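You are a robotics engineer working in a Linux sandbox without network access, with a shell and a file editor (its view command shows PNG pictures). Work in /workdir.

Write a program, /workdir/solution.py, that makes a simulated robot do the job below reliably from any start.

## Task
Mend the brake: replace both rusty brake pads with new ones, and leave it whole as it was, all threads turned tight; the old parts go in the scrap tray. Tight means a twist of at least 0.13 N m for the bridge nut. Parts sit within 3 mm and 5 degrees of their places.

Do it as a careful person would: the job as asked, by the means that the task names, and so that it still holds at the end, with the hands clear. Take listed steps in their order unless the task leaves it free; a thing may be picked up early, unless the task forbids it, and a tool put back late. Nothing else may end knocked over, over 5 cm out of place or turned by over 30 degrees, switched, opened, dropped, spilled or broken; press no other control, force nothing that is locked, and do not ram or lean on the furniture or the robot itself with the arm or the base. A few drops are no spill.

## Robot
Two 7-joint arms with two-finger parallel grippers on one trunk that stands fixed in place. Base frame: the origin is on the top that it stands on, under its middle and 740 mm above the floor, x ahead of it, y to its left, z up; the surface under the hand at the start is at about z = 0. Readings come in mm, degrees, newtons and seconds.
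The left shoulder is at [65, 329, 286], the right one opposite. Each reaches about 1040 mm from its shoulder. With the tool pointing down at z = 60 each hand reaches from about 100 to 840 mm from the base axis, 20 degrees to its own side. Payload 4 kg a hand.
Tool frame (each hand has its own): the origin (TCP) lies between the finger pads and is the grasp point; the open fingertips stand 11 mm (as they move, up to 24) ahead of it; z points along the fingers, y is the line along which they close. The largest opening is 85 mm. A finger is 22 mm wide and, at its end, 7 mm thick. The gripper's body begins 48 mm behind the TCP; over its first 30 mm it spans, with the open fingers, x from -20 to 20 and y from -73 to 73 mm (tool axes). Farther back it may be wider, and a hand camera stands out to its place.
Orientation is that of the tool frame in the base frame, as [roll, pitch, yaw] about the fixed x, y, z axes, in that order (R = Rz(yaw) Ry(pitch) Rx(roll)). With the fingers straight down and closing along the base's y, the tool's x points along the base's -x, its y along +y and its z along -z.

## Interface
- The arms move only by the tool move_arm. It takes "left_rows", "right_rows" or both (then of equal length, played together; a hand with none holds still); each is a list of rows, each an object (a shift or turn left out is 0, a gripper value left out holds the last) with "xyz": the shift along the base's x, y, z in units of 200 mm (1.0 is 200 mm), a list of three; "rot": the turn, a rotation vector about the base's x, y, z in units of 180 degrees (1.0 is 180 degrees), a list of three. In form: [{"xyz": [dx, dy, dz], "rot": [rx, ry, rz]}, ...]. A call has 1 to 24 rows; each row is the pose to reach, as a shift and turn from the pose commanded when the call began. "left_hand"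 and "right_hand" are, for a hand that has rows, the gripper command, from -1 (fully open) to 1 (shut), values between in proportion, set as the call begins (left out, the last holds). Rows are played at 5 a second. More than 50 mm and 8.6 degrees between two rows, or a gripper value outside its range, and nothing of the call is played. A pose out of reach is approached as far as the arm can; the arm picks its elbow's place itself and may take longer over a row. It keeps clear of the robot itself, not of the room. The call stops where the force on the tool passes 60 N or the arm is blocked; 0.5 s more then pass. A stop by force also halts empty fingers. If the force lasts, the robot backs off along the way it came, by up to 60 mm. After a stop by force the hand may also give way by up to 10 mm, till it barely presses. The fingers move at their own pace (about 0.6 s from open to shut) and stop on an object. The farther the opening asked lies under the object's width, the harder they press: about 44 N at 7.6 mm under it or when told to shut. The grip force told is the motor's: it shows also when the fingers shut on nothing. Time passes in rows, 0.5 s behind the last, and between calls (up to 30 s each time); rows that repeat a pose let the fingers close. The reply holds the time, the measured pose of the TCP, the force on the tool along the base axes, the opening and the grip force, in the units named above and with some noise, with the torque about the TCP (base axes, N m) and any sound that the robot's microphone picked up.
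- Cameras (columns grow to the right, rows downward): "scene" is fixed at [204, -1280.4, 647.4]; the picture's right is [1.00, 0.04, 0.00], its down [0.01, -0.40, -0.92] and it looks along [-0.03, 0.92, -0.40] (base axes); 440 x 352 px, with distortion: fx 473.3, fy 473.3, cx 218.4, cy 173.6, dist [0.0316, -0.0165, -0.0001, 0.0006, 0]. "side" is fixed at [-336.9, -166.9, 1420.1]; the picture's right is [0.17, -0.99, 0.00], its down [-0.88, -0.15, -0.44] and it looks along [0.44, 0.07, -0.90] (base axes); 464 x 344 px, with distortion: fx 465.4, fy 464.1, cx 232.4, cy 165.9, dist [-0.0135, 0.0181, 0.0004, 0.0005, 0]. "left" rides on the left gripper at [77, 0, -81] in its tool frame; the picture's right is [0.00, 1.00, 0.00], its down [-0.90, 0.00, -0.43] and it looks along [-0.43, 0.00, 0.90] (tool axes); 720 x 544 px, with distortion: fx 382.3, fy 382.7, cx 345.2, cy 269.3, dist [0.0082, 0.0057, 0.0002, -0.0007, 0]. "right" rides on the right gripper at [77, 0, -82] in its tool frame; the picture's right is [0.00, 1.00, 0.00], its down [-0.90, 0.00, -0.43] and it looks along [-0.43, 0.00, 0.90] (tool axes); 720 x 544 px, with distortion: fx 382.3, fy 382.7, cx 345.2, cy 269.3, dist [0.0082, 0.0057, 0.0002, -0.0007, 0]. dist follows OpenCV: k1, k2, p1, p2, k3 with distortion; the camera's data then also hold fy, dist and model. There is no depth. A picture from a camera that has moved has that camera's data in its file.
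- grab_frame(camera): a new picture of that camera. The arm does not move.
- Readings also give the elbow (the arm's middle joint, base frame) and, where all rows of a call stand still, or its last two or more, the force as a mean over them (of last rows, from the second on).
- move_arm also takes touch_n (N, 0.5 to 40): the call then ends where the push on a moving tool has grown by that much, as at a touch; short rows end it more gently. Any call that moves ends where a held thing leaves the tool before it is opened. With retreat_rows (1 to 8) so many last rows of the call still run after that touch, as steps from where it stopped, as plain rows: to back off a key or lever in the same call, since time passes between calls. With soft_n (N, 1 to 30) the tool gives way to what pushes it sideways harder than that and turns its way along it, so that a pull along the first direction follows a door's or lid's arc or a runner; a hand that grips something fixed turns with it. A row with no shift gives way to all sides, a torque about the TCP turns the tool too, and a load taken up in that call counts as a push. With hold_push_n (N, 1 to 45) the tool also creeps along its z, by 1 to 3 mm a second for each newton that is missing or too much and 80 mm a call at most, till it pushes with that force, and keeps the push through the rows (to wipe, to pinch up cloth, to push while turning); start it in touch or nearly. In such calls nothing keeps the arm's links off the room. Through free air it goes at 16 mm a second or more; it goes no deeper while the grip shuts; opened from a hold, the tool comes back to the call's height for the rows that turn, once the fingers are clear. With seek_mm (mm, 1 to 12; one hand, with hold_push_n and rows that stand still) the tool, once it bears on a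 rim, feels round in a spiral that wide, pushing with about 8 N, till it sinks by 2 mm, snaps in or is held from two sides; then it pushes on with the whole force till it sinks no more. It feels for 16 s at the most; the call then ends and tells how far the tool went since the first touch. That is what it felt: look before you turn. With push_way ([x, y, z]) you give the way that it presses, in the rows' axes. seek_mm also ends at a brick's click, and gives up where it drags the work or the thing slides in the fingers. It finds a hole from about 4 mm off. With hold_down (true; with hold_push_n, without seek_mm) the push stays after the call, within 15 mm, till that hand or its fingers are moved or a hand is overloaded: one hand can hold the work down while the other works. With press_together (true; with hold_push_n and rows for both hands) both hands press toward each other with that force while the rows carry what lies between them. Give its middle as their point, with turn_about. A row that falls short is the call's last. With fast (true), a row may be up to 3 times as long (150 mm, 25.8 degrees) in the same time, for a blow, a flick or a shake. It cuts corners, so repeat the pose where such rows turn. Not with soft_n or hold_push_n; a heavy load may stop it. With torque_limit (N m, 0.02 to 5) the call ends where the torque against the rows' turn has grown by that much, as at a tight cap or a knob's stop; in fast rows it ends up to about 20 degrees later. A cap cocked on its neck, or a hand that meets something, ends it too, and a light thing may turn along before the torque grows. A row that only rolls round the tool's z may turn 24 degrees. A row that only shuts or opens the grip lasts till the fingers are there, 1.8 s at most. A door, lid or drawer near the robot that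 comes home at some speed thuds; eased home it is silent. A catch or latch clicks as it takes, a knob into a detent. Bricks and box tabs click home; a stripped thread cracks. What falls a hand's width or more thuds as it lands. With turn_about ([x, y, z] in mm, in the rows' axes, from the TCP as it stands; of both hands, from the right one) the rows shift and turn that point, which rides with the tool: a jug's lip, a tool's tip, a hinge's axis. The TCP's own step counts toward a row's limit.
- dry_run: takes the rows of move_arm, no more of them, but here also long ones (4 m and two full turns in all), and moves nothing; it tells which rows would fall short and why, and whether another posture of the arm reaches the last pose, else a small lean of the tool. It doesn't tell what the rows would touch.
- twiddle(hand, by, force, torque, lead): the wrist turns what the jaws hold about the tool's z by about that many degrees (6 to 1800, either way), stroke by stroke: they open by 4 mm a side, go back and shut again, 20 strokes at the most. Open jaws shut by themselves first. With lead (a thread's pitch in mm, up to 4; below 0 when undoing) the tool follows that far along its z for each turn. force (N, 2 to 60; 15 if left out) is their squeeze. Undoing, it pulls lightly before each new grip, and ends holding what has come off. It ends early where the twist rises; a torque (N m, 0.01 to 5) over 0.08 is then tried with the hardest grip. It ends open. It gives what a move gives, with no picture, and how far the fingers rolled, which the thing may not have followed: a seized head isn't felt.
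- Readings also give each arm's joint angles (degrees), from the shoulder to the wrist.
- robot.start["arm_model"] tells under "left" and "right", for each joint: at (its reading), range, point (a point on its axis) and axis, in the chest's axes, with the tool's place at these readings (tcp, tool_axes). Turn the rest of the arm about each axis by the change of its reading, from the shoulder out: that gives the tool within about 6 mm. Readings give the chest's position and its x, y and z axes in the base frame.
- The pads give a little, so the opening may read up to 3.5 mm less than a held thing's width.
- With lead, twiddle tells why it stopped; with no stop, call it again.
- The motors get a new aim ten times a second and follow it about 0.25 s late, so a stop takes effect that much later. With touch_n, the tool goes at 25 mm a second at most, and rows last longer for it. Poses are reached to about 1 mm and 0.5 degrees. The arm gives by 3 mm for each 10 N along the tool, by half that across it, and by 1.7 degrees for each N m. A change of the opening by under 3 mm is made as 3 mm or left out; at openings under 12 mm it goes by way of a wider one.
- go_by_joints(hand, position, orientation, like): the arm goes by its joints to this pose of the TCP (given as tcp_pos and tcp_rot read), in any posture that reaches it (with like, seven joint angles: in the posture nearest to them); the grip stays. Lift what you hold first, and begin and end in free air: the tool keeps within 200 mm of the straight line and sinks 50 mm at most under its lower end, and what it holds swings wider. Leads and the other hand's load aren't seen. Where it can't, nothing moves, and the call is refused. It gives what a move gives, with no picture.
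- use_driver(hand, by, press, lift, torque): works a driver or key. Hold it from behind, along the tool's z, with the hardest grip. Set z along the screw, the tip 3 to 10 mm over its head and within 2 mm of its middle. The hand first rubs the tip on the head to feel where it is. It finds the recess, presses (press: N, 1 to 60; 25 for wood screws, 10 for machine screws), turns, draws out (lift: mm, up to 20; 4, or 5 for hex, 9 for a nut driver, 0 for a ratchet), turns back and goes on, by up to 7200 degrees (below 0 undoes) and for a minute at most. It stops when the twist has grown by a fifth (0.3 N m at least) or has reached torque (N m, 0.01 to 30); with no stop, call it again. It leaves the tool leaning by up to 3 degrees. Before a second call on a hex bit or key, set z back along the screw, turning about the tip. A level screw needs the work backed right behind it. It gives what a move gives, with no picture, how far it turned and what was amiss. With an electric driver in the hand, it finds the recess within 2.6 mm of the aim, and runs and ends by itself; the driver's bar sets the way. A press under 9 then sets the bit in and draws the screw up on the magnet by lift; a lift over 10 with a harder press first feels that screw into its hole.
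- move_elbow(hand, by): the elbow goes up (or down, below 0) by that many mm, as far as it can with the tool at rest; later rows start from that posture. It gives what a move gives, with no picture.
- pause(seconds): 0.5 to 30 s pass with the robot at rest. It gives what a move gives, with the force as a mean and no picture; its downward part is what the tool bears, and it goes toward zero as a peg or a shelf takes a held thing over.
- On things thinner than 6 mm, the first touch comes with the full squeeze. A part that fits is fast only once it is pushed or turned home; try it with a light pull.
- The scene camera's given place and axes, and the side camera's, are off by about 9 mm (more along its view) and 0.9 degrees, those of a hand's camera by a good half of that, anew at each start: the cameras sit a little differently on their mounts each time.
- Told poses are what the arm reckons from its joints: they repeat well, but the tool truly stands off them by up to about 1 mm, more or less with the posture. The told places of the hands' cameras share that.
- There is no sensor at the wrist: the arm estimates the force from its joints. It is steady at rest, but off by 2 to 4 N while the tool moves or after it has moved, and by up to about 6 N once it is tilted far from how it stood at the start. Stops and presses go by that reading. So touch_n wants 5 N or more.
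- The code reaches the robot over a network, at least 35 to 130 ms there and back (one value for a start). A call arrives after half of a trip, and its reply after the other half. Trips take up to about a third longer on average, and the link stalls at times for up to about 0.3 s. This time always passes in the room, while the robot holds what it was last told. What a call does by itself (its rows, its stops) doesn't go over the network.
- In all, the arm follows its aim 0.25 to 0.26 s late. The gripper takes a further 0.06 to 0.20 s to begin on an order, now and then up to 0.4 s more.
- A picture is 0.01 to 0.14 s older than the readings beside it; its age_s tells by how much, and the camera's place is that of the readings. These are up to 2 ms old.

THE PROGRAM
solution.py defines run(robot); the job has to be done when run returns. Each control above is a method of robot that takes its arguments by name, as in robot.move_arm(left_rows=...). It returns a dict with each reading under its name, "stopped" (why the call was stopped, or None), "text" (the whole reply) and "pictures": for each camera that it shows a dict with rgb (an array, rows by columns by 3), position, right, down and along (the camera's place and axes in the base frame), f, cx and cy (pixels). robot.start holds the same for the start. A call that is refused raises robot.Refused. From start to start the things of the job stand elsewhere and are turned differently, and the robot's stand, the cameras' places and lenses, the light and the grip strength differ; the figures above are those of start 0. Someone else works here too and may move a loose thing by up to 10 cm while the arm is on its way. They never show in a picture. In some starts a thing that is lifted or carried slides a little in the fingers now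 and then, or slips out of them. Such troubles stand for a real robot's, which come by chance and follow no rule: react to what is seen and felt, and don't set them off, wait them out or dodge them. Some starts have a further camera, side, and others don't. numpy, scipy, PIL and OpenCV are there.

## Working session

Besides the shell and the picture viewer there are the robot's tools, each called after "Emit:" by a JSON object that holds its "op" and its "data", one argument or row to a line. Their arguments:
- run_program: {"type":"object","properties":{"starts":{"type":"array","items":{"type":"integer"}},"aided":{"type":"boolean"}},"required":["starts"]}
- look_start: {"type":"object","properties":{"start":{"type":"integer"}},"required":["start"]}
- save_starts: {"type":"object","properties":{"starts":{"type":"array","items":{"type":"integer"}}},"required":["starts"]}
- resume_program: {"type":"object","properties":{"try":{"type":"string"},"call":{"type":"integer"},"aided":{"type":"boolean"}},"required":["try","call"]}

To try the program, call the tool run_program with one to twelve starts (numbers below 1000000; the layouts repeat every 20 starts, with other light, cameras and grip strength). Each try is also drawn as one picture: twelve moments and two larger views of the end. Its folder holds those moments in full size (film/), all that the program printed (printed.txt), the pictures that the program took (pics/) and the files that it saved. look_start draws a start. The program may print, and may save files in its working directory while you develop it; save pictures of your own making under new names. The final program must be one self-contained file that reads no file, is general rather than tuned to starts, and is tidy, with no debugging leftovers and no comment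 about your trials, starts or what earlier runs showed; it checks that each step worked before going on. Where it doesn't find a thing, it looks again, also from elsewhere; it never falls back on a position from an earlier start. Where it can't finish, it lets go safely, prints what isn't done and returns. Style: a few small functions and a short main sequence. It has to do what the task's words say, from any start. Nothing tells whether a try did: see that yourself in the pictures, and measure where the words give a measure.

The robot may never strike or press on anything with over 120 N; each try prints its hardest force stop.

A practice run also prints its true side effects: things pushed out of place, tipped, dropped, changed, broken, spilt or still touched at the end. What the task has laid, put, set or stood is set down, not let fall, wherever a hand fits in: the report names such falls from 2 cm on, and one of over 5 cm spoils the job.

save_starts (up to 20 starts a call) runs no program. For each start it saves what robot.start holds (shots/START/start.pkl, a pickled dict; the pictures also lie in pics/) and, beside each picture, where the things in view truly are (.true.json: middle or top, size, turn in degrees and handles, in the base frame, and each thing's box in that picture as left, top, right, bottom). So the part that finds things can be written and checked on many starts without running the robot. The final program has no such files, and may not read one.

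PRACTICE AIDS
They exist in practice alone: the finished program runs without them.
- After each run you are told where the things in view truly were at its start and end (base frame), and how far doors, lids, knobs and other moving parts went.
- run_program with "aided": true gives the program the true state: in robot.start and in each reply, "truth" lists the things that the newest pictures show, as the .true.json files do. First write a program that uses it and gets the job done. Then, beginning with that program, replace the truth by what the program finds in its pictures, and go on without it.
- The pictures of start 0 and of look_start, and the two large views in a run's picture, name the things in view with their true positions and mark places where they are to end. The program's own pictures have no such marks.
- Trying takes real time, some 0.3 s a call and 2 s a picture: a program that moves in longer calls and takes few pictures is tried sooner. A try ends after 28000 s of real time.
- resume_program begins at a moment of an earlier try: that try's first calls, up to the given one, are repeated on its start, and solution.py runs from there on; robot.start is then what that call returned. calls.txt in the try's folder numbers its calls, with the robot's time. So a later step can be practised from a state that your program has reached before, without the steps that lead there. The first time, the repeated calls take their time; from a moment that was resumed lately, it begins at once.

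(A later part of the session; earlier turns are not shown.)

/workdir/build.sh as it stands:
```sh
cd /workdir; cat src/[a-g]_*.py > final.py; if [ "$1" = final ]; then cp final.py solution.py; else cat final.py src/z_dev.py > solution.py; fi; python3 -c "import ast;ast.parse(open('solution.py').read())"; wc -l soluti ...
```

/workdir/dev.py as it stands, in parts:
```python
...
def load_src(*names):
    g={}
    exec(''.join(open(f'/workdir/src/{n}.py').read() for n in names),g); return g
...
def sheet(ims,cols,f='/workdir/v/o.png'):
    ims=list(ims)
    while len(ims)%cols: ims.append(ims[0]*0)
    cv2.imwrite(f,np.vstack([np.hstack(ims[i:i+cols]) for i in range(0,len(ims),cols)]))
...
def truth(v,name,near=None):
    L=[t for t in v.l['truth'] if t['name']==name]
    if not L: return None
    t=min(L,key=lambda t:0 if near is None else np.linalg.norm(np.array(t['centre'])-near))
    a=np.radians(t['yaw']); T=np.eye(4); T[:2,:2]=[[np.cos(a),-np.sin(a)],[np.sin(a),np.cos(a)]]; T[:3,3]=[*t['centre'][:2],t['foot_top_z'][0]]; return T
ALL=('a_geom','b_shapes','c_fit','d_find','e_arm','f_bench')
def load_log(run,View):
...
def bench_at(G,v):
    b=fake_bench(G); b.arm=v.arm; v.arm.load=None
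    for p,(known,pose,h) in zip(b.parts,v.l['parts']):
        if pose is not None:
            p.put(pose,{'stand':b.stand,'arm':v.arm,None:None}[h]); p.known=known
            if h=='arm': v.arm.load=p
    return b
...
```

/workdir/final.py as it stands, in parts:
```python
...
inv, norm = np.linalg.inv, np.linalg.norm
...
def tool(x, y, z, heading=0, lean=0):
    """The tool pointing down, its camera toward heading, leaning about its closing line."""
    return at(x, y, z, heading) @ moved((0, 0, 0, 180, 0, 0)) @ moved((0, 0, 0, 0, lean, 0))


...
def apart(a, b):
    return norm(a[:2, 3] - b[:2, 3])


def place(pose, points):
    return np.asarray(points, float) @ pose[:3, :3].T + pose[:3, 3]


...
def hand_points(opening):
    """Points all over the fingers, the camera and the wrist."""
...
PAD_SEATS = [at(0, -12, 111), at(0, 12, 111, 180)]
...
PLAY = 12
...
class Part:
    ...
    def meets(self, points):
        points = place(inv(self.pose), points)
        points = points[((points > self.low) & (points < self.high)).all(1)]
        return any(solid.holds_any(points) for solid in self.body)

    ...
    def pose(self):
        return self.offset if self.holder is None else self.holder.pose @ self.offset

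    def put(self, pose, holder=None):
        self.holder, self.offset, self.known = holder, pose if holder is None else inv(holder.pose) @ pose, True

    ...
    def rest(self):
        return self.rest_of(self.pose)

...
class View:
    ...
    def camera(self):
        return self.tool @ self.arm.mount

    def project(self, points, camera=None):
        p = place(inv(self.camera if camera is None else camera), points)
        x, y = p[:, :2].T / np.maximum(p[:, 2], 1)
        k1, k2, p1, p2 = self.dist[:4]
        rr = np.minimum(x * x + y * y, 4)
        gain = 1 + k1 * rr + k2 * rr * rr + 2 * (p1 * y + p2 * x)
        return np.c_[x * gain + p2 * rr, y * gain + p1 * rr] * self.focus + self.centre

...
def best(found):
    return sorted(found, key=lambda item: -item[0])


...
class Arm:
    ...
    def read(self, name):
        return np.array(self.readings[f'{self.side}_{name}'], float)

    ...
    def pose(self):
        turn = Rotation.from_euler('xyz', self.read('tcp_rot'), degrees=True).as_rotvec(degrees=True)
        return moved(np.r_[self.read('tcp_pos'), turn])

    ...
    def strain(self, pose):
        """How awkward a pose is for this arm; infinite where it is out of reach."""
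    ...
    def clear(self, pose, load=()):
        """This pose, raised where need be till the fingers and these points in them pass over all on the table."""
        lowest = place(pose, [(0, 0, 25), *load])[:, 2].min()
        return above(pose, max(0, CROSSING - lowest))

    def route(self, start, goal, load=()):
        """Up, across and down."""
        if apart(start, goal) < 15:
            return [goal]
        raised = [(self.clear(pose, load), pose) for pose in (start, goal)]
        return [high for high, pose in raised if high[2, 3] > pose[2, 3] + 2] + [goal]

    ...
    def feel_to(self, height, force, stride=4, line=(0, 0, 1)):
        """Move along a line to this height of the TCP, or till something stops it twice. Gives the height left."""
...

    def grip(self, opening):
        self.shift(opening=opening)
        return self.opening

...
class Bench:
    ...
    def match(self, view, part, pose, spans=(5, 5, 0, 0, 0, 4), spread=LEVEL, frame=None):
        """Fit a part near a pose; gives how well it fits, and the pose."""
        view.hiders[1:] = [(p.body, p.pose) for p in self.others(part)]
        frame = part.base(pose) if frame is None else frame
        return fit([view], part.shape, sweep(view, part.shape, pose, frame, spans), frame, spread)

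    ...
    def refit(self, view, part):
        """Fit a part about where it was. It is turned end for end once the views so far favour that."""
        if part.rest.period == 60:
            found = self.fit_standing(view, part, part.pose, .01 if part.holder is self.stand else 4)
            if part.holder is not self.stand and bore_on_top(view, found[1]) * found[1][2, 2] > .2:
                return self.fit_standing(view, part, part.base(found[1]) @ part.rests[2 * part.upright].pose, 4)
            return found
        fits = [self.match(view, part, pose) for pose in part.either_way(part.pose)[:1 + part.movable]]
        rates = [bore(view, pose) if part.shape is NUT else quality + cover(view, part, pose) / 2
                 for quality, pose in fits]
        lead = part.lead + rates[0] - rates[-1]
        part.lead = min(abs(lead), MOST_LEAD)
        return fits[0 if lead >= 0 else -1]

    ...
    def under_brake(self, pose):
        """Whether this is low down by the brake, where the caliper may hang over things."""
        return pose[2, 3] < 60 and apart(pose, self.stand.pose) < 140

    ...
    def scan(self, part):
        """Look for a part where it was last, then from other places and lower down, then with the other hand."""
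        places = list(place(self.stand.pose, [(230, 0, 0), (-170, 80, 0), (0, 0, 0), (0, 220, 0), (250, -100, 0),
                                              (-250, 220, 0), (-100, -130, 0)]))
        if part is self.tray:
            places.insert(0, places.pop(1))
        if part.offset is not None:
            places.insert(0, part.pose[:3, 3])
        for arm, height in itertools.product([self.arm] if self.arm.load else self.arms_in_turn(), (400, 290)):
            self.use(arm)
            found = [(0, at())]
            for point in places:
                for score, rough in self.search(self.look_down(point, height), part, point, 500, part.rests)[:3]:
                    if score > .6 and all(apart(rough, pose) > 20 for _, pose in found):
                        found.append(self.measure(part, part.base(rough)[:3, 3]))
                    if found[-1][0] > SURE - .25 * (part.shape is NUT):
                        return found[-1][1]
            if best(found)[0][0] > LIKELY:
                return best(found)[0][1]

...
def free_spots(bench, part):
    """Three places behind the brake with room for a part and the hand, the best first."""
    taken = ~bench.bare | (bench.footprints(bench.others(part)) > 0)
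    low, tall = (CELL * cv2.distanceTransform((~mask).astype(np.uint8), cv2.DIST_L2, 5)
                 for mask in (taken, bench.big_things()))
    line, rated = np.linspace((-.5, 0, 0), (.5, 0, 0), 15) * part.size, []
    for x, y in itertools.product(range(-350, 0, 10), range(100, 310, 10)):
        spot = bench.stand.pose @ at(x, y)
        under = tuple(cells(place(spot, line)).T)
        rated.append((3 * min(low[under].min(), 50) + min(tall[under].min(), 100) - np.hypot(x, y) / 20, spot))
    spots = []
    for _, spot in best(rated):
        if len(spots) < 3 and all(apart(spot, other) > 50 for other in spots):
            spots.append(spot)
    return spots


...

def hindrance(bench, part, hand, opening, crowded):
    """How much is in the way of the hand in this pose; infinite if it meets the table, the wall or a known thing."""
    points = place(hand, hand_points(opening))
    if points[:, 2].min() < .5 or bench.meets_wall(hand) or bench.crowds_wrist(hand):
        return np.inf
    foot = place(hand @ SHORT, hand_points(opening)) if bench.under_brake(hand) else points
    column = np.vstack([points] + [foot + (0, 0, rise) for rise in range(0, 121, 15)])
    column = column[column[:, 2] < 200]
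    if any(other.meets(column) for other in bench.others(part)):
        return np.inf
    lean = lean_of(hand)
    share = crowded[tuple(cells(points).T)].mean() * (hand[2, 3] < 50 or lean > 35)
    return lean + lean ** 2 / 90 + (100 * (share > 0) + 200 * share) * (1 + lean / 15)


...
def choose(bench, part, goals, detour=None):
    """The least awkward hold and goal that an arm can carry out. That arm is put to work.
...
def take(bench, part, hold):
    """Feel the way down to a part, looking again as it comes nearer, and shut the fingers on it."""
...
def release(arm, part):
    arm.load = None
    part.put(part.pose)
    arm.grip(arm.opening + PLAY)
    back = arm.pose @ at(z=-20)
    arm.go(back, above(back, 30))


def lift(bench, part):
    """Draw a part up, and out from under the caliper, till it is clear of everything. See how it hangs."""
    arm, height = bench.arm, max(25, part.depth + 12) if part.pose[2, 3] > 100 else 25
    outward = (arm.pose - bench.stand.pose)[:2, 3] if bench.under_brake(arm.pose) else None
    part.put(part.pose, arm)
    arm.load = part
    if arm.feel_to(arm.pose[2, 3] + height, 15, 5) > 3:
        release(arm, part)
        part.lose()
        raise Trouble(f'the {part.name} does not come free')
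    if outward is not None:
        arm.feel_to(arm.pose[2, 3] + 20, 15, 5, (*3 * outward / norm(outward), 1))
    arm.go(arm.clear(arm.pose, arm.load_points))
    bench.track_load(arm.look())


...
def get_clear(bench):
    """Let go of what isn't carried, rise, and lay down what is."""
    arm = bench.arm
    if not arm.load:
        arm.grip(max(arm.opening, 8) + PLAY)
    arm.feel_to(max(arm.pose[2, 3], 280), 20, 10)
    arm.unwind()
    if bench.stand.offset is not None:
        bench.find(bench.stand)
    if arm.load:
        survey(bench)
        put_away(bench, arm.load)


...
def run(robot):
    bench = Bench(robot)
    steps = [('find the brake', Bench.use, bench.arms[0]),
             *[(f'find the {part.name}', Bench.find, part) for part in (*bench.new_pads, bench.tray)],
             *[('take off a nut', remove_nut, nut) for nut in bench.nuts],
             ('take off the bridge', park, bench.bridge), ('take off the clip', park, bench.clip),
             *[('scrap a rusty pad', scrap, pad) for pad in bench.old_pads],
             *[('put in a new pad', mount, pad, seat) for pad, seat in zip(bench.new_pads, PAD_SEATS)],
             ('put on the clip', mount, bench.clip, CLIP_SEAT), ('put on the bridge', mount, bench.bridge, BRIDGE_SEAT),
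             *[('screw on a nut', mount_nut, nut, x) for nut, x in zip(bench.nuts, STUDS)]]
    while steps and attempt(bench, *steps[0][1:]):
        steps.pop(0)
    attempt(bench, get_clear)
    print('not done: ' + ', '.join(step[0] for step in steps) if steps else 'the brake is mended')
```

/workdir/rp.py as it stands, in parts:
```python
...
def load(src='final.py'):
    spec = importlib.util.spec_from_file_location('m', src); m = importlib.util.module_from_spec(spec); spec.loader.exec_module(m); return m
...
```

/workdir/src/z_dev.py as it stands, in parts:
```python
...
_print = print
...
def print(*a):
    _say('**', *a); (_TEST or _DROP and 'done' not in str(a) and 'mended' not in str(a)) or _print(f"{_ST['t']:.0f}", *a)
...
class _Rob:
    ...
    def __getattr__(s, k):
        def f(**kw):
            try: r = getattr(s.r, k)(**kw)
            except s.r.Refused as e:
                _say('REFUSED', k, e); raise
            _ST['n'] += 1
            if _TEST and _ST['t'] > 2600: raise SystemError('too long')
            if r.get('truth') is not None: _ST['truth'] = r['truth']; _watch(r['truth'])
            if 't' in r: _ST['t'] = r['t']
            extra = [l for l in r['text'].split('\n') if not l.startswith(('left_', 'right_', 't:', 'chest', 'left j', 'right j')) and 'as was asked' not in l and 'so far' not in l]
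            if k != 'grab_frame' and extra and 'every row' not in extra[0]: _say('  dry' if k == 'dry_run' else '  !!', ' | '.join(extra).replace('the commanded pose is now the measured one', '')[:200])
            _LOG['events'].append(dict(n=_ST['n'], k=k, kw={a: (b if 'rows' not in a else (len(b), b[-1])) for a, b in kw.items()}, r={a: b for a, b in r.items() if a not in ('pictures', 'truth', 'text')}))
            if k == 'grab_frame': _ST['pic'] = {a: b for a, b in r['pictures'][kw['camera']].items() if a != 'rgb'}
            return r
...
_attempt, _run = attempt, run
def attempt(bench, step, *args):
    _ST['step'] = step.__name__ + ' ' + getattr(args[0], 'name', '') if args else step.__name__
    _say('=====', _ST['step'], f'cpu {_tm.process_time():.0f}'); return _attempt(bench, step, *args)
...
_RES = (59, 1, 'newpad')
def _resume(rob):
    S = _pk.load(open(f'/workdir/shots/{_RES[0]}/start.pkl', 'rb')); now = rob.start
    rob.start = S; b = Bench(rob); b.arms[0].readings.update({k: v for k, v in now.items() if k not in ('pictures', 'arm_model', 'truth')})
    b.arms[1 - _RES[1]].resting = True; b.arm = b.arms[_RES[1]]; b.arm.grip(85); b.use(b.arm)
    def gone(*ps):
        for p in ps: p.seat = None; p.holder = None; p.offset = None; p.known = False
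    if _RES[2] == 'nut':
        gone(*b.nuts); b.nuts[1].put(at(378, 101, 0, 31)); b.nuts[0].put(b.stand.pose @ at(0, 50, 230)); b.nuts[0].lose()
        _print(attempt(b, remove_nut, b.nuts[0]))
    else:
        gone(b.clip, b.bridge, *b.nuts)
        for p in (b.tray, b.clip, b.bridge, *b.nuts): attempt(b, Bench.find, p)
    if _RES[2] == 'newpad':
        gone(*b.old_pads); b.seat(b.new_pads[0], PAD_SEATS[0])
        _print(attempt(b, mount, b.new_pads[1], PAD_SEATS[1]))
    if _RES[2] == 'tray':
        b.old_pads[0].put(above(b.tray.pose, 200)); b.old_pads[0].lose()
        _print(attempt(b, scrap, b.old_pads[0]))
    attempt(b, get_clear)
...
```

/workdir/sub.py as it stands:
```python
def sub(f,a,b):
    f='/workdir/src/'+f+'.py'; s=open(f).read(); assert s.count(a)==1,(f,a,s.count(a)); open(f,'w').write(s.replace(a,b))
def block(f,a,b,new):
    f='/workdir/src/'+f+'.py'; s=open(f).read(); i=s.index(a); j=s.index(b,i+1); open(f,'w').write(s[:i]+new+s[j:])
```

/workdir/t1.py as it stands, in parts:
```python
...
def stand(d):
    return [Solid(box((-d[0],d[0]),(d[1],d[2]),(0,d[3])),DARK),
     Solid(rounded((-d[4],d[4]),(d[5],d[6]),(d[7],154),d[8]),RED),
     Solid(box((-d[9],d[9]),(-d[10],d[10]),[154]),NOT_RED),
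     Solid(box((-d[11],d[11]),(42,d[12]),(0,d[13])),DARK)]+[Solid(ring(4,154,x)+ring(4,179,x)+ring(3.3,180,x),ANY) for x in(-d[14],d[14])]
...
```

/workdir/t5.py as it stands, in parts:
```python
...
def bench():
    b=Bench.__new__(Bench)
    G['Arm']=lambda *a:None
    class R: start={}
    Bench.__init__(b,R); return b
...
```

```bash
cd /workdir; python3 - <<'E'
from sub import *
sub('g_job','''    """Three places behind the brake with room for a part and the hand, the best first."""''',
 '''    """Places behind the brake with room for a part and the hand: the left arm's best three, then the right's best."""''')
sub('g_job','''    spots = []
    for _, spot in best(rated):
        if len(spots) < 3 and all(apart(spot, other) > 50 for other in spots):
            spots.append(spot)
    return spots
''','''    spots, (left, right) = [], bench.arms
    for arm in (left, left, left, right):
        for _, spot in best(rated):
            if all(apart(spot, other) > 50 for other in spots) and arm.strain(spot @ tool(0, 0, 280)) < np.inf:
                spots.append(spot)
                break
    return spots
''')
sub('g_job','''    outward = (arm.pose - bench.stand.pose)[:2, 3] if bench.under_brake(arm.pose) else None
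    part.put''','''    low = bench.under_brake(arm.pose)
    part.put''')
sub('g_job','''    if outward is not None:
        arm.feel_to(arm.pose[2, 3] + 20, 15, 5, (*3 * outward / norm(outward), 1))
''','''    if low and bench.stand.meets(raised(place(arm.pose, [*hand_points(arm.opening + PLAY), *arm.load_points]))):
        arm.sidle((arm.pose - bench.stand.pose)[:2, 3])
''')
sub('g_job','''    column = np.vstack([points] + [foot + (0, 0, rise) for rise in range(0, 121, 15)])
''','''    column = np.vstack([points, raised(foot)])
''')
sub('g_job','''def hindrance(bench''','''def raised(points):
    """These points all along their way up."""
    return np.vstack([points + (0, 0, rise) for rise in range(0, 121, 15)])


def hindrance(bench''')
sub('e_arm','''    def grip(self, opening):''','''    def sidle(self, way):
        """Feel along this level direction for 60 mm, rising a little."""
        self.feel_to(self.pose[2, 3] + 20, 15, 5, (*3 * way / norm(way), 1))

    def grip(self, opening):''')
sub('e_arm','''        raised = [(self.clear(pose, load), pose) for pose in (start, goal)]
        return [high for high, pose in raised if''','''        ends = [(self.clear(pose, load), pose) for pose in (start, goal)]
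        return [high for high, pose in ends if''')
sub('g_job','''    """Let go of what isn't carried, rise, and lay down what is."""''','''    """Let go of what isn't carried, rise, making for open room if the arm is cramped, and lay down what is."""''')
sub('g_job','''    arm.feel_to(max(arm.pose[2, 3], 280), 20, 10)
''','''    if arm.feel_to(max(arm.pose[2, 3], 280), 20, 10) > 60 and not arm.readings['stopped']:
        arm.sidle((310, arm.sign * 200) - arm.pose[:2, 3])
''')
sub('g_job','''def attempt(bench''','''def let_go(bench):
    """Set down whatever is still carried, right where the hand is."""
    arm = bench.arm
    if arm.load:
        arm.feel_to(0, 5)
        release(arm, arm.load)


def attempt(bench''')
sub('g_job','''    attempt(bench, get_clear)
    print(''','''    attempt(bench, get_clear)
    attempt(bench, let_go)
    print(''')
E
cat > t40.py <<'E'
from dev import *
import re
G=load_src(*ALL,'g_job'); inv=np.linalg.inv; out=[]
for run in sorted(glob.glob('runs/02[45]_start*'))[:14]+sorted(glob.glob('runs/042_*')):
    run=run[5:]; L,V=load_log(run,G['View'])
    for n in {int(m) for m in re.findall(r'#(\d+)   fit scrap tray',open(f'runs/{run}/trace.txt').read())}:
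        try: v=V[n]
        except KeyError: continue
        b=bench_at(G,v); (q5,p5),(q15,p15)=[b.match(v,b.tray,b.tray.pose,(s,s,0,0,0,4)) for s in (5,15)]
        d=G['apart'](p5,p15); out.append(d)
        if d>2: T=truth(v,'scrap tray') if v.l['truth'] else None; print(run,n,round(q5,2),round(q15,2),round(d,1),'' if T is None else (round(G['apart'](p5,T),1),round(G['apart'](p15,T),1)))
print(len(out))
E
python3 t40.py
```

```text
024_start30 336 0.58 0.78 3.1 
024_start30 342 0.59 0.71 3.1 
024_start34 241 0.65 0.51 3.0 
042_start14 288 0.76 0.83 8.9 (np.float64(9.9), np.float64(1.1))
042_start17 300 0.44 0.65 3.0 (np.float64(1.4), np.float64(4.4))
042_start17 306 0.62 0.48 3.3 (np.float64(4.1), np.float64(0.9))
87
```

```bash
cd /workdir; python3 - <<'E'
from sub import *
sub('f_bench','''        if part.rest.period == 60:
''','''        if part is self.tray:
            return best(self.match(view, part, part.pose, (span, span, 0, 0, 0, 4)) for span in (5, 15))[0]
        if part.rest.period == 60:
''')
sub('z_dev',"_ST['t'] > 2600","_ST['t'] > 1900")
E
sh build.sh; awk 'length>120{print FILENAME": "FNR": "$0}' final.py
```

```text
1698 solution.py
```

Emit:
{"op": "run_program", "data": {
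  "starts": [14,6],
  "aided": true
}}

```text
start 14: the program ran to its end; ended at 1901 s after 892 calls; force stops 0; side effects: none; picture: runs/043_start14/film.png
truly, at the start (base frame, mm): new brake pad middle [94.0, -185.0, 42.0], turned -52.0 degrees; new brake pad middle [138.0, -151.0, 42.0], turned -52.0 degrees; pad retainer clip middle [200.0, 50.0, 164.0], turned -90.0 degrees; black caliper bridge middle [200.0, 50.0, 162.0], turned -90.0 degrees; bridge nut middle [200.0, 97.0, 180.0], turned -90.0 degrees; bridge nut middle [200.0, 3.0, 180.0], turned -90.0 degrees; rusty brake pad middle [188.0, 50.0, 145.0], turned -90.0 degrees; rusty brake pad middle [212.0, 50.0, 145.0], turned 90.0 degrees; scrap top [210.0, 320.0, 4.0], turned -90.0 degrees; black spin-on filter middle [550.0, 470.0, 41.0], turned -90.0 degrees; brake stand middle [205.0, 50.0, 90.0], turned -90.0 degrees; caliper paint can middle [530.0, 600.0, 63.0], turned -90.0 degrees; brake leaflet middle [489.0, -233.0, 133.0], turned -92.0 degrees
truly, at the end (base frame, mm): new brake pad middle [94.0, -185.0, 42.0], turned -52.0 degrees; new brake pad middle [138.0, -151.0, 42.0], turned -52.0 degrees; pad retainer clip middle [501.0, 199.0, 10.0], turned -91.0 degrees; black caliper bridge middle [439.0, 181.0, 6.0], turned -90.0 degrees; bridge nut middle [380.0, 130.0, 12.0], turned 121.0 degrees; bridge nut middle [369.0, 200.0, 12.0], turned 61.0 degrees; rusty brake pad middle [237.0, 286.0, 38.0], turned 90.0 degrees; rusty brake pad middle [205.0, 44.0, 176.0], turned 90.0 degrees; scrap top [210.0, 320.0, 4.0], turned -90.0 degrees
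, slack=200)
    ~~~~~~~^^^^^^^^^^^^^^^^^
  File "solution.py", line 693, in go
    stopped = self.play(self.steps_to(now), opening)
  File "solution.py", line 1628, in _pl
    return _play(arm, steps, opening, **limits)
  File "solution.py", line 672, in play
    self.readings.update(self.robot.move_arm(**self.rows(steps), **limits))
                         ~~~~~~~~~~~~~~~~~~~^^^^^^^^^^^^^^^^^^^^^^^^^^^^^^
  File "solution.py", line 1565, in f
    if _TEST and _ST['t'] > 1900: raise SystemError('too long')
                                  ^^^^^^^^^^^^^^^^^^^^^^^^^^^^^
SystemError: too long

start 6: the program ran to its end; ended at 1913 s after 752 calls; force stops 0; side effects: none; picture: runs/043_start6/film.png
truly, at the start (base frame, mm): new brake pad middle [49.0, -226.0, 42.0], turned -84.0 degrees; new brake pad middle [105.0, -220.0, 42.0], turned -84.0 degrees; pad retainer clip middle [200.0, -50.0, 164.0], turned -90.0 degrees; black caliper bridge middle [200.0, -50.0, 162.0], turned -90.0 degrees; bridge nut middle [200.0, -3.0, 180.0], turned -90.0 degrees; bridge nut middle [200.0, -97.0, 180.0], turned -90.0 degrees; rusty brake pad middle [188.0, -50.0, 145.0], turned -90.0 degrees; rusty brake pad middle [212.0, -50.0, 145.0], turned 90.0 degrees; scrap top [210.0, 220.0, 4.0], turned -90.0 degrees; brake stand middle [205.0, -50.0, 90.0], turned -90.0 degrees; brake leaflet middle [414.0, -434.0, 133.0], turned -96.0 degrees
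truly, at the end (base frame, mm): new brake pad middle [49.0, -226.0, 42.0], turned -84.0 degrees; new brake pad middle [105.0, -220.0, 42.0], turned -84.0 degrees; pad retainer clip middle [500.0, 89.0, 10.0], turned -90.0 degrees; black caliper bridge middle [439.0, 79.0, 6.0], turned -90.0 degrees; bridge nut middle [381.0, 29.0, 12.0], turned 120.0 degrees; bridge nut middle [370.0, 109.0, 12.0], turned 60.0 degrees; rusty brake pad middle [194.0, -56.0, 176.0], turned -90.0 degrees; rusty brake pad middle [211.0, -50.0, 145.0], turned 90.0 degrees; scrap top [210.0, 220.0, 4.0], turned -90.0 degrees; brake stand middle [205.0, -50.0, 90.0], turned -90.0 degrees; slotted pad block middle [77.0, -223.0, 11.0], turned -84.0 degrees; brake leaflet middle [414.0, -434.0, 133.0], turned -96.0 degrees
~~~~~~~~~~~~^^^^^^^^^^^^^^^
  File "solution.py", line 968, in look_down
    return self.chart(arm.look())
                      ~~~~~~~~^^
  File "solution.py", line 1577, in new
    r = old(*a, **k); after(r, *a, **k); return r
  File "solution.py", line 622, in look
    return View(self.robot.grab_frame(camera=self.side)['pictures'][self.side], self)
                ~~~~~~~~~~~~~~~~~~~~~^^^^^^^^^^^^^^^^^^
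  File "solution.py", line 1565, in f
    if _TEST and _ST['t'] > 1900: raise SystemError('too long')
                                  ^^^^^^^^^^^^^^^^^^^^^^^^^^^^^
SystemError: too long
```

```bash
cd /workdir; for s in 14 6; do echo "== $s"; grep -v "search\|  fit\|  load\|  dry" runs/043_start$s/trace.txt | awk '$1>=400' | cut -c1-140 | grep -v "measure rusty pad 0\.[0-6]" | head -40; done
```

```text
== 14
404 #213 ===== scrap rusty pad cpu 14
412 #216 choose left rusty pad w5 rest0>0 lean 30>30 twist -15 -37 [  0 -12 111] [-232   33    4] cpu 18
425 #226   took rusty pad 4.9 [ 0.2 -1.1  1.3]
429 #228 INJECTED DROP rusty pad [  0 -12 201]
431 #230 ** the rusty pad was dropped for the test
445 #244 measure rusty pad 1.52 tilt 31 [  0 -14 147] err [-0.7 -0.4  0.6] 0.5 TILT 31
478 #247 choose left rusty pad w24 rest0>0 lean 2>30 twist -118 -3 [  0 -14 147] [-301   32    5] cpu 54
492 #257   took rusty pad 23.9 [-0.6  0.1  1.7]
510 #269 ===== mount rusty pad cpu 56
516 #272 choose left rusty pad w24 rest0>0 lean 15>15 twist -4 -97 [-301   33    4] [  0 -12 111] cpu 59
529 #282   took rusty pad 23.9 [-0.2 -0.3  1.5]
547 #294 inserted rusty pad 111.5 [-0.6  1.2  1.3]
549 #297   sits rusty pad True [0.83, 0.42, 0.17] err [ 0.5 -0.3 -0.8] -0.1
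549 #297 ===== scrap rusty pad cpu 61
560 #300 choose left rusty pad w24 rest0>0 lean 15>15 twist -97 11 [  0 -12 111] [-235   36    4] cpu 65
575 #310   took rusty pad 23.9 [-0.9 -0.3  0.7]
578 #311 INJECTED DROP rusty pad [  0 -12 162]
580 #313 ** the rusty pad was dropped for the test
595 #319 choose left rusty pad w24 rest0>0 lean 15>15 twist -97 11 [  0 -12 111] [-235   37    4] cpu 69
609 #329   took rusty pad 23.9 [-0.5  0.6  0.9]
627 #341 ===== scrap rusty pad cpu 71
634 #344 choose left rusty pad w24 rest0>0 lean 15>15 twist 50 -4 [  0  12 111] [-305   35    4] cpu 75
646 #354   took rusty pad 23.9 [-0.7  0.1  0.5]
650 #356 INJECTED DROP rusty pad [  0  12 202]
652 #358 ** the rusty pad was dropped for the test
919 #464 measure rusty pad 0.70 tilt 59 [ 50   8 166] err [ -2.6 -17.1  20.3] rest1
1042 #523 calibrated right [ 76.76  -2.27 -82.51 -20.5  -19.76  88.52] err [ 0.1 -0.4  0. ] 0.7
1196 #586 measure rusty pad 0.71 tilt 6 [ 59  12 153] err [ -0.9 -25.9  11.7] rest1
1397 #670 choose left rusty pad w24 rest0>0 lean 15>15 twist 50 -4 [  0  12 111] [-305   35    4] cpu 572
1409 #680   took rusty pad 23.9 [-0.3  1.1  1.7]
1424 #691 ===== mount rusty pad cpu 574
1432 #694 choose left rusty pad w24 rest0>0 lean 15>15 twist -5 50 [-305   36    3] [  0  12 111] cpu 577
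1445 #704   took rusty pad 23.9 [-0.2  1.1  2. ]
1465 #716   !! the left tool went since the first touch: [-2.7, 0.2, -43.0] | stopped in row 3 (left hand): it sank and bears again, or is h
1466 #717 inserted rusty pad 111.4 [-1.   1.5  2.1]
1468 #720   sits rusty pad True [0.83, 0.47, 0.14] err [ 1.  -0.6 -0.6] 0.2
1468 #720 ===== scrap rusty pad cpu 580
1477 #723 choose left rusty pad w24 rest0>0 lean 15>15 twist 50 -4 [  0  12 111] [-305   36    4] cpu 584
1488 #733   took rusty pad 23.9 [-1.3  0.   1.3]
1492 #735 INJECTED DROP rusty pad [ -1  11 201]
== 6
404 #213 ===== scrap rusty pad cpu 15
414 #216 choose left rusty pad w5 rest0>0 lean 15>15 twist -15 -35 [  0 -12 111] [-235   33    4] cpu 19
428 #226   took rusty pad 4.8 [ 2.  -0.1 -1.1]
431 #228 INJECTED DROP rusty pad [  0 -12 200]
434 #230 ** the rusty pad was dropped for the test
572 #295 measure rusty pad 0.73 tilt 7 [  8  -5 140] err [ 5.7 -2.5 28.7] -1.6
825 #395 calibrated right [ 71.46   0.68 -80.63 -20.72 -20.1   88.38] err [-0.5 -0.1  0. ] 0.4
894 #422 measure rusty pad 0.79 tilt 0 [-19 -34   8] err [ -22.8   20.  -103.5] 177.4
950 #443 measure rusty pad 0.84 tilt 8 [  0  22 148] err [-0.8  1.1  5.3] rest2
1086 #483 measure rusty pad 0.78 tilt 8 [  0  21 148] err [-1.3  1.1  7. ] rest2
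1336 #543 choose right rusty pad w5 rest0>0 lean 0>0 twist 23 17 [  0 -12 111] [-235   34    4] cpu 697
1349 #553   took rusty pad 4.8 [0.4 0.7 0.7]
1365 #564 ===== mount rusty pad cpu 699
1374 #567 choose right rusty pad w5 rest0>0 lean 0>0 twist 18 23 [-235   34    4] [  0 -12 111] cpu 703
1388 #577   took rusty pad 4.8 [-0.7 -1.4  0.3]
1404 #588 inserted rusty pad 109.7 [-0.5 -0.9  0.6]
1406 #591   sits rusty pad True [0.84, 0.59, 0.73] err [-0.4 -0.3 -0.1] 0.3
1406 #591 ===== scrap rusty pad cpu 705
1413 #594 choose right rusty pad w5 rest0>0 lean 0>0 twist 23 18 [  0 -12 111] [-235   34    4] cpu 709
1425 #604   took rusty pad 4.8 [-0.2 -0.2  0.9]
1429 #606 INJECTED DROP rusty pad [  1 -12 201]
1431 #608 ** the rusty pad was dropped for the test
1444 #622 measure rusty pad 0.74 tilt 7 [  5  -4 135] err [ 2.9 -3.  -6.5] 0.2 TILT 19
1810 #722 measure rusty pad 0.73 tilt 90 [-32  -5 174] err [ 2.   3.8 -3. ] rest1 TILT 19
1913 #752 Traceback (most recent call last):
  File "solution.py", line 1696, in run
    try: (_resume if _TEST == 'resume' else _test if _TEST else _run)(_Rob(robot))
         ~~~~~~~~~~~~~~~~~~~~~~~~~~~~~~~~~~~~~~~~~~~~~~~~~~~~~~~~~~~~^^^^^^^^^^^^^
  File "solution.py", line 1669, in _test
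    for p, s in zip(b.old_pads, PAD_SEATS): do(1, scrap, p); do(0, mount, p, s); do(1, scrap, p)
                                                                                 ~~^^^^^^^^^^^^^
  File "solution.py", line 1640, in do
    _ST['armed'] = drop; t = _ST['t']; ok = attempt(b, step, *a)
                                            ~~~~~~~^^^^^^^^^^^^^
  File "solution.py", line 1633, in attempt
    _say('=====', _ST['step'], f'cpu {_tm.process_time():.0f}'); return _attempt(bench, step, *args)
                                                                        ~~~~~~~~^^^^^^^^^^^^^^^^^^^^
  File "solution.py", line 1511, in attempt
    step(bench, *args)
    ~~~~^^^^^^^^^^^^^^
```

```bash
cd /workdir; python3 t35.py | tail -1 | tr ')' '\n' | grep -i "pad" | tr '\n' ' ' | cut -c1-1500; python3 - <<'E'
from sub import *
sub('z_dev',"""def _resume(rob):
""","""def _stuck(rob):
    L = _pk.load(open('/workdir/runs/042_start6/log.pkl', 'rb')); S = _pk.load(open('/workdir/shots/6/start.pkl', 'rb')); now = rob.start
    rob.start = S; b = Bench(rob); b.arms[0].readings.update({k: v for k, v in now.items() if k not in ('pictures', 'arm_model', 'truth')})
    for v in L['views']: a = b.arms[v['side'] == 'right']; a.mount = v['mount']; a.calibrated = True
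    b.arms[1].resting = True; arm = b.arm; v = L['views'][-1]
    for p, (known, pose, h) in zip(b.parts, v['parts']): p.put(pose, b.stand if h == 'stand' else None); p.seat = None
    r = [e for e in L['events'] if e['n'] == 861][0]['r']; keep = dict(arm.readings); arm.readings.update(r)
    pad = b.new_pads[0]; pad.put(pad.pose, arm); arm.load = pad; arm.readings.update(keep)
    _print(attempt(b, get_clear), attempt(b, mount, pad, PAD_SEATS[0]))
    clip = b.clip; hold, goal = choose(b, clip, [(0, clip.pose)]); take(b, clip, hold); lift(b, clip)
    _print(attempt(b, let_go), arm.pose[2, 3])
def _resume(rob):
    if _RES == 'stuck': return _stuck(rob)
""")
E
sed -i "s/^_TEST = .*/_TEST = 'resume'/; s/^_RES = .*/_RES = 'stuck'/; s/_ST\['t'\] > 1900/_ST['t'] > 2200/" src/z_dev.py; sh build.sh; ls shots/6; tail -3 runs/042_start6/calls.txt
```

```text
real [('01512', 'ruspad', [3, -18, 215] , ('01612', 'ruspad', [5, -18, 228] , ('01613', 'ruspad', [2, -19, 307] , ('01613', 'ruspad', [-13, -63, 210] , ('0166', 'ruspad', [2, 21, 210] , ('02427', 'newpad', [0, 15, 249] , ('02540', 'newpad', [90, 5, 307] , ('02957', 'newpad', [109, 22, 307] , ('03157', 'newpad', [-324, 219, 290] , ('04217', 'ruspad', [-1, 16, 225] 
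1710 solution.py
pics
start.pkl
884 1444.9 s move_arm
885 1445.7 s move_arm
886 1446.4 s move_arm
```

Emit:
{"op": "resume_program", "data": {
  "try": "042_start6",
  "call": 868,
  "aided": true
}}

```text
start 6: the program ran to its end; ended at 1612 s after 112 calls; force stops 0; side effects: none; picture: runs/044_start6/film.png
truly, at the start (base frame, mm): new brake pad middle [49.0, -226.0, 42.0], turned -84.0 degrees; new brake pad middle [105.0, -220.0, 42.0], turned -84.0 degrees; pad retainer clip middle [200.0, -50.0, 164.0], turned -90.0 degrees; black caliper bridge middle [200.0, -50.0, 162.0], turned -90.0 degrees; bridge nut middle [200.0, -3.0, 180.0], turned -90.0 degrees; bridge nut middle [200.0, -97.0, 180.0], turned -90.0 degrees; rusty brake pad middle [188.0, -50.0, 145.0], turned -90.0 degrees; rusty brake pad middle [212.0, -50.0, 145.0], turned 90.0 degrees; scrap top [210.0, 220.0, 4.0], turned -90.0 degrees; brake stand middle [205.0, -50.0, 90.0], turned -90.0 degrees; brake leaflet middle [414.0, -434.0, 133.0], turned -96.0 degrees
truly, at the end (base frame, mm): new brake pad middle [187.0, -48.0, 145.0], turned -90.0 degrees; new brake pad middle [104.0, -229.0, 42.0], turned -84.0 degrees; pad retainer clip middle [499.0, 93.0, 10.0], turned -89.0 degrees; black caliper bridge middle [439.0, 72.0, 6.0], turned -90.0 degrees; bridge nut middle [380.0, 20.0, 12.0], turned 0.0 degrees; bridge nut middle [368.0, 102.0, 12.0], turned 60.0 degrees; rusty brake pad middle [195.0, 189.0, 11.0], turned 88.0 degrees; rusty brake pad middle [236.0, 187.0, 38.0], turned 87.0 degrees; scrap top [216.0, 227.0, 4.0], turned -90.0 degrees; black spin-on filter middle [550.0, 370.0, 41.0], turned -90.0 degrees; scrap tray middle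 [216.0, 227.0, 18.0], turned -90.0 degrees; caliper paint can middle [530.0, 500.0, 63.0], turned -90.0 degrees; brake stand middle [204.0, -49.0, 90.0], turned -90.0 degrees
True True
            ~~~~^^^^^^^^^
  File "solution.py", line 1243, in lift
    if arm.feel_to(arm.pose[2, 3] + height, 15, 5) > 3:
       ~~~~~~~~~~~^^^^^^^^^^^^^^^^^^^^^^^^^^^^^^^^
  File "solution.py", line 729, in feel_to
    self.play(np.linspace(way / count, way, count), touch_n=force)
    ~~~~~~~~~^^^^^^^^^^^^^^^^^^^^^^^^^^^^^^^^^^^^^^^^^^^^^^^^^^^^^
  File "solution.py", line 1628, in _pl
    return _play(arm, steps, opening, **limits)
  File "solution.py", line 679, in play
    raise Trouble(f'the {part.name} slipped out of the fingers')
<run_path>.Trouble: the clip slipped out of the fingers
```

```bash
cd /workdir; grep -v "  fit\|  load" runs/044_start6/trace.txt | cut -c1-150 | head -12; awk '$1>=1429 && $1<=1500' runs/043_start6/trace.txt | cut -c1-190 | head -8; awk '$1>=1492 && $1<=1560' runs/043_start14/trace.txt | cut -c1-190 | head -8; cat > t41.py <<'E'
from dev import *
G=load_src(*ALL); ims=[]
for run,a in (('043_start6',608),('043_start14',737)):
    L,V=load_log(run,G['View']); N=[l['n'] for l in L['views'] if l['n']>a][:3]; print(N)
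    for n in N:
        v=V[n]; S=v.l['parts'][0][1]; c=v.project([(S@[0,0,170,1])[:3]])[0]; h=int(382*75/(v.camera[2,3]-170))
        ims.append(cv2.resize(cv2.getRectSubPix(np.ascontiguousarray(v.raw[...,::-1]),(2*h,2*h),tuple(map(float,c))),(420,420),interpolation=cv2.INTER_CUBIC))
    print([t for t in v.l['truth'] if t['name']=='rusty brake pad' and t['centre'][2]>150])
sheet(ims,3)
E
python3 t41.py
```

```text
0 #0 ===== get_clear cpu 1
1434 #1   !! left hand out of reach, approached as far as the arm can: row 1 (row 1: the arm would meet the other arm; short by 10.0 mm and 0.0 degree
1445 #8 choose left new pad w68 rest2>2 lean 0>0 twist -48 -13 [-121  115  401] [-241  213    7] cpu 2
1458 #19 ===== mount new pad cpu 2
1477 #24 choose left new pad w24 rest2>2 lean 0>0 twist 74 -50 [-240  216    7] [-379  143    7] cpu 14
1491 #34   took new pad 24.1 [ 1.4 -0.1 -0.9]
1524 #50 choose left new pad w24 rest2>0 lean 50>40 twist -28 82 [-379  144    7] [-270  230    0] cpu 27
1537 #60   took new pad 24.1 [ 3.7 -0.1 -1.3]
1565 #74 choose left new pad w5 rest0>0 lean 0>0 twist -42 -17 [-271  230    0] [  0 -12 111] cpu 32
1577 #84   took new pad 4.8 [1.3 1.6 0.2]
1591 #95 inserted new pad 112.1 [ 1.9 -0.4 -1.2]
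1593 #98   sits new pad True [0.73, 0.57, 0.61] err [-0.6 -1.3  0.1] 0.3
1429 #606 INJECTED DROP rusty pad [  1 -12 201]
1431 #608 ** the rusty pad was dropped for the test
1439 #616   search rusty pad at [  0 -12 400] [(0.87, '[-6.7  9.8 32. ] -165.8 TILT 19'), (0.76, '[-7.9 12.9 31.3] -179.2 TILT 19')]
1444 #622 measure rusty pad 0.74 tilt 7 [  5  -4 135] err [ 2.9 -3.  -6.5] 0.2 TILT 19
1476 #625   search rusty pad at [146  52 399] [(0.41, '[ -41.8   -7.4 -111. ] -172.0'), (0.35, '[ -50.7   -8.6 -111. ] 8.0')]
1479 #628   search rusty pad at [-171   79  400] [(0.94, '[ 7.1  6.5 11.9] 7.7 TILT 19'), (0.83, '[ 9.8 25.2 31.3] 1.8 TILT 19')]
1484 #634 measure rusty pad 0.58 tilt 0 [  5  -2 154] err [ 4.2  0.6 12. ] 2.5 TILT 19
1492 #735 INJECTED DROP rusty pad [ -1  11 201]
1494 #737 ** the rusty pad was dropped for the test
1503 #745   search rusty pad at [  1  11 400] [(0.95, '[-1.4 -3.6 12.7] 0.0 TILT 19'), (0.9, '[-0.9 -2.1 31.1] -0.4 TILT 19')]
1508 #751 measure rusty pad 0.76 tilt 5 [-60 -13 152] err [-15.1  31.1 -23.7] rest1 TILT 19
1540 #757 measure rusty pad 0.84 tilt 61 [ 34   7 166] err [ 2.6  5.5 -8.9] rest2 TILT 19
[616, 619, 622]
[{'name': 'rusty brake pad', 'centre': [194.0, -56.0, 176.0], 'size': [60.0, 14.0, 68.0], 'yaw': -90.0, 'tilt': 19, 'foot_top_z': [135.0, 217.0]}]
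[745, 748, 751]
[{'name': 'rusty brake pad', 'centre': [205.0, 44.0, 176.0], 'size': [60.0, 14.0, 68.0], 'yaw': 90.0, 'tilt': 19, 'foot_top_z': [134.0, 217.0]}]
```

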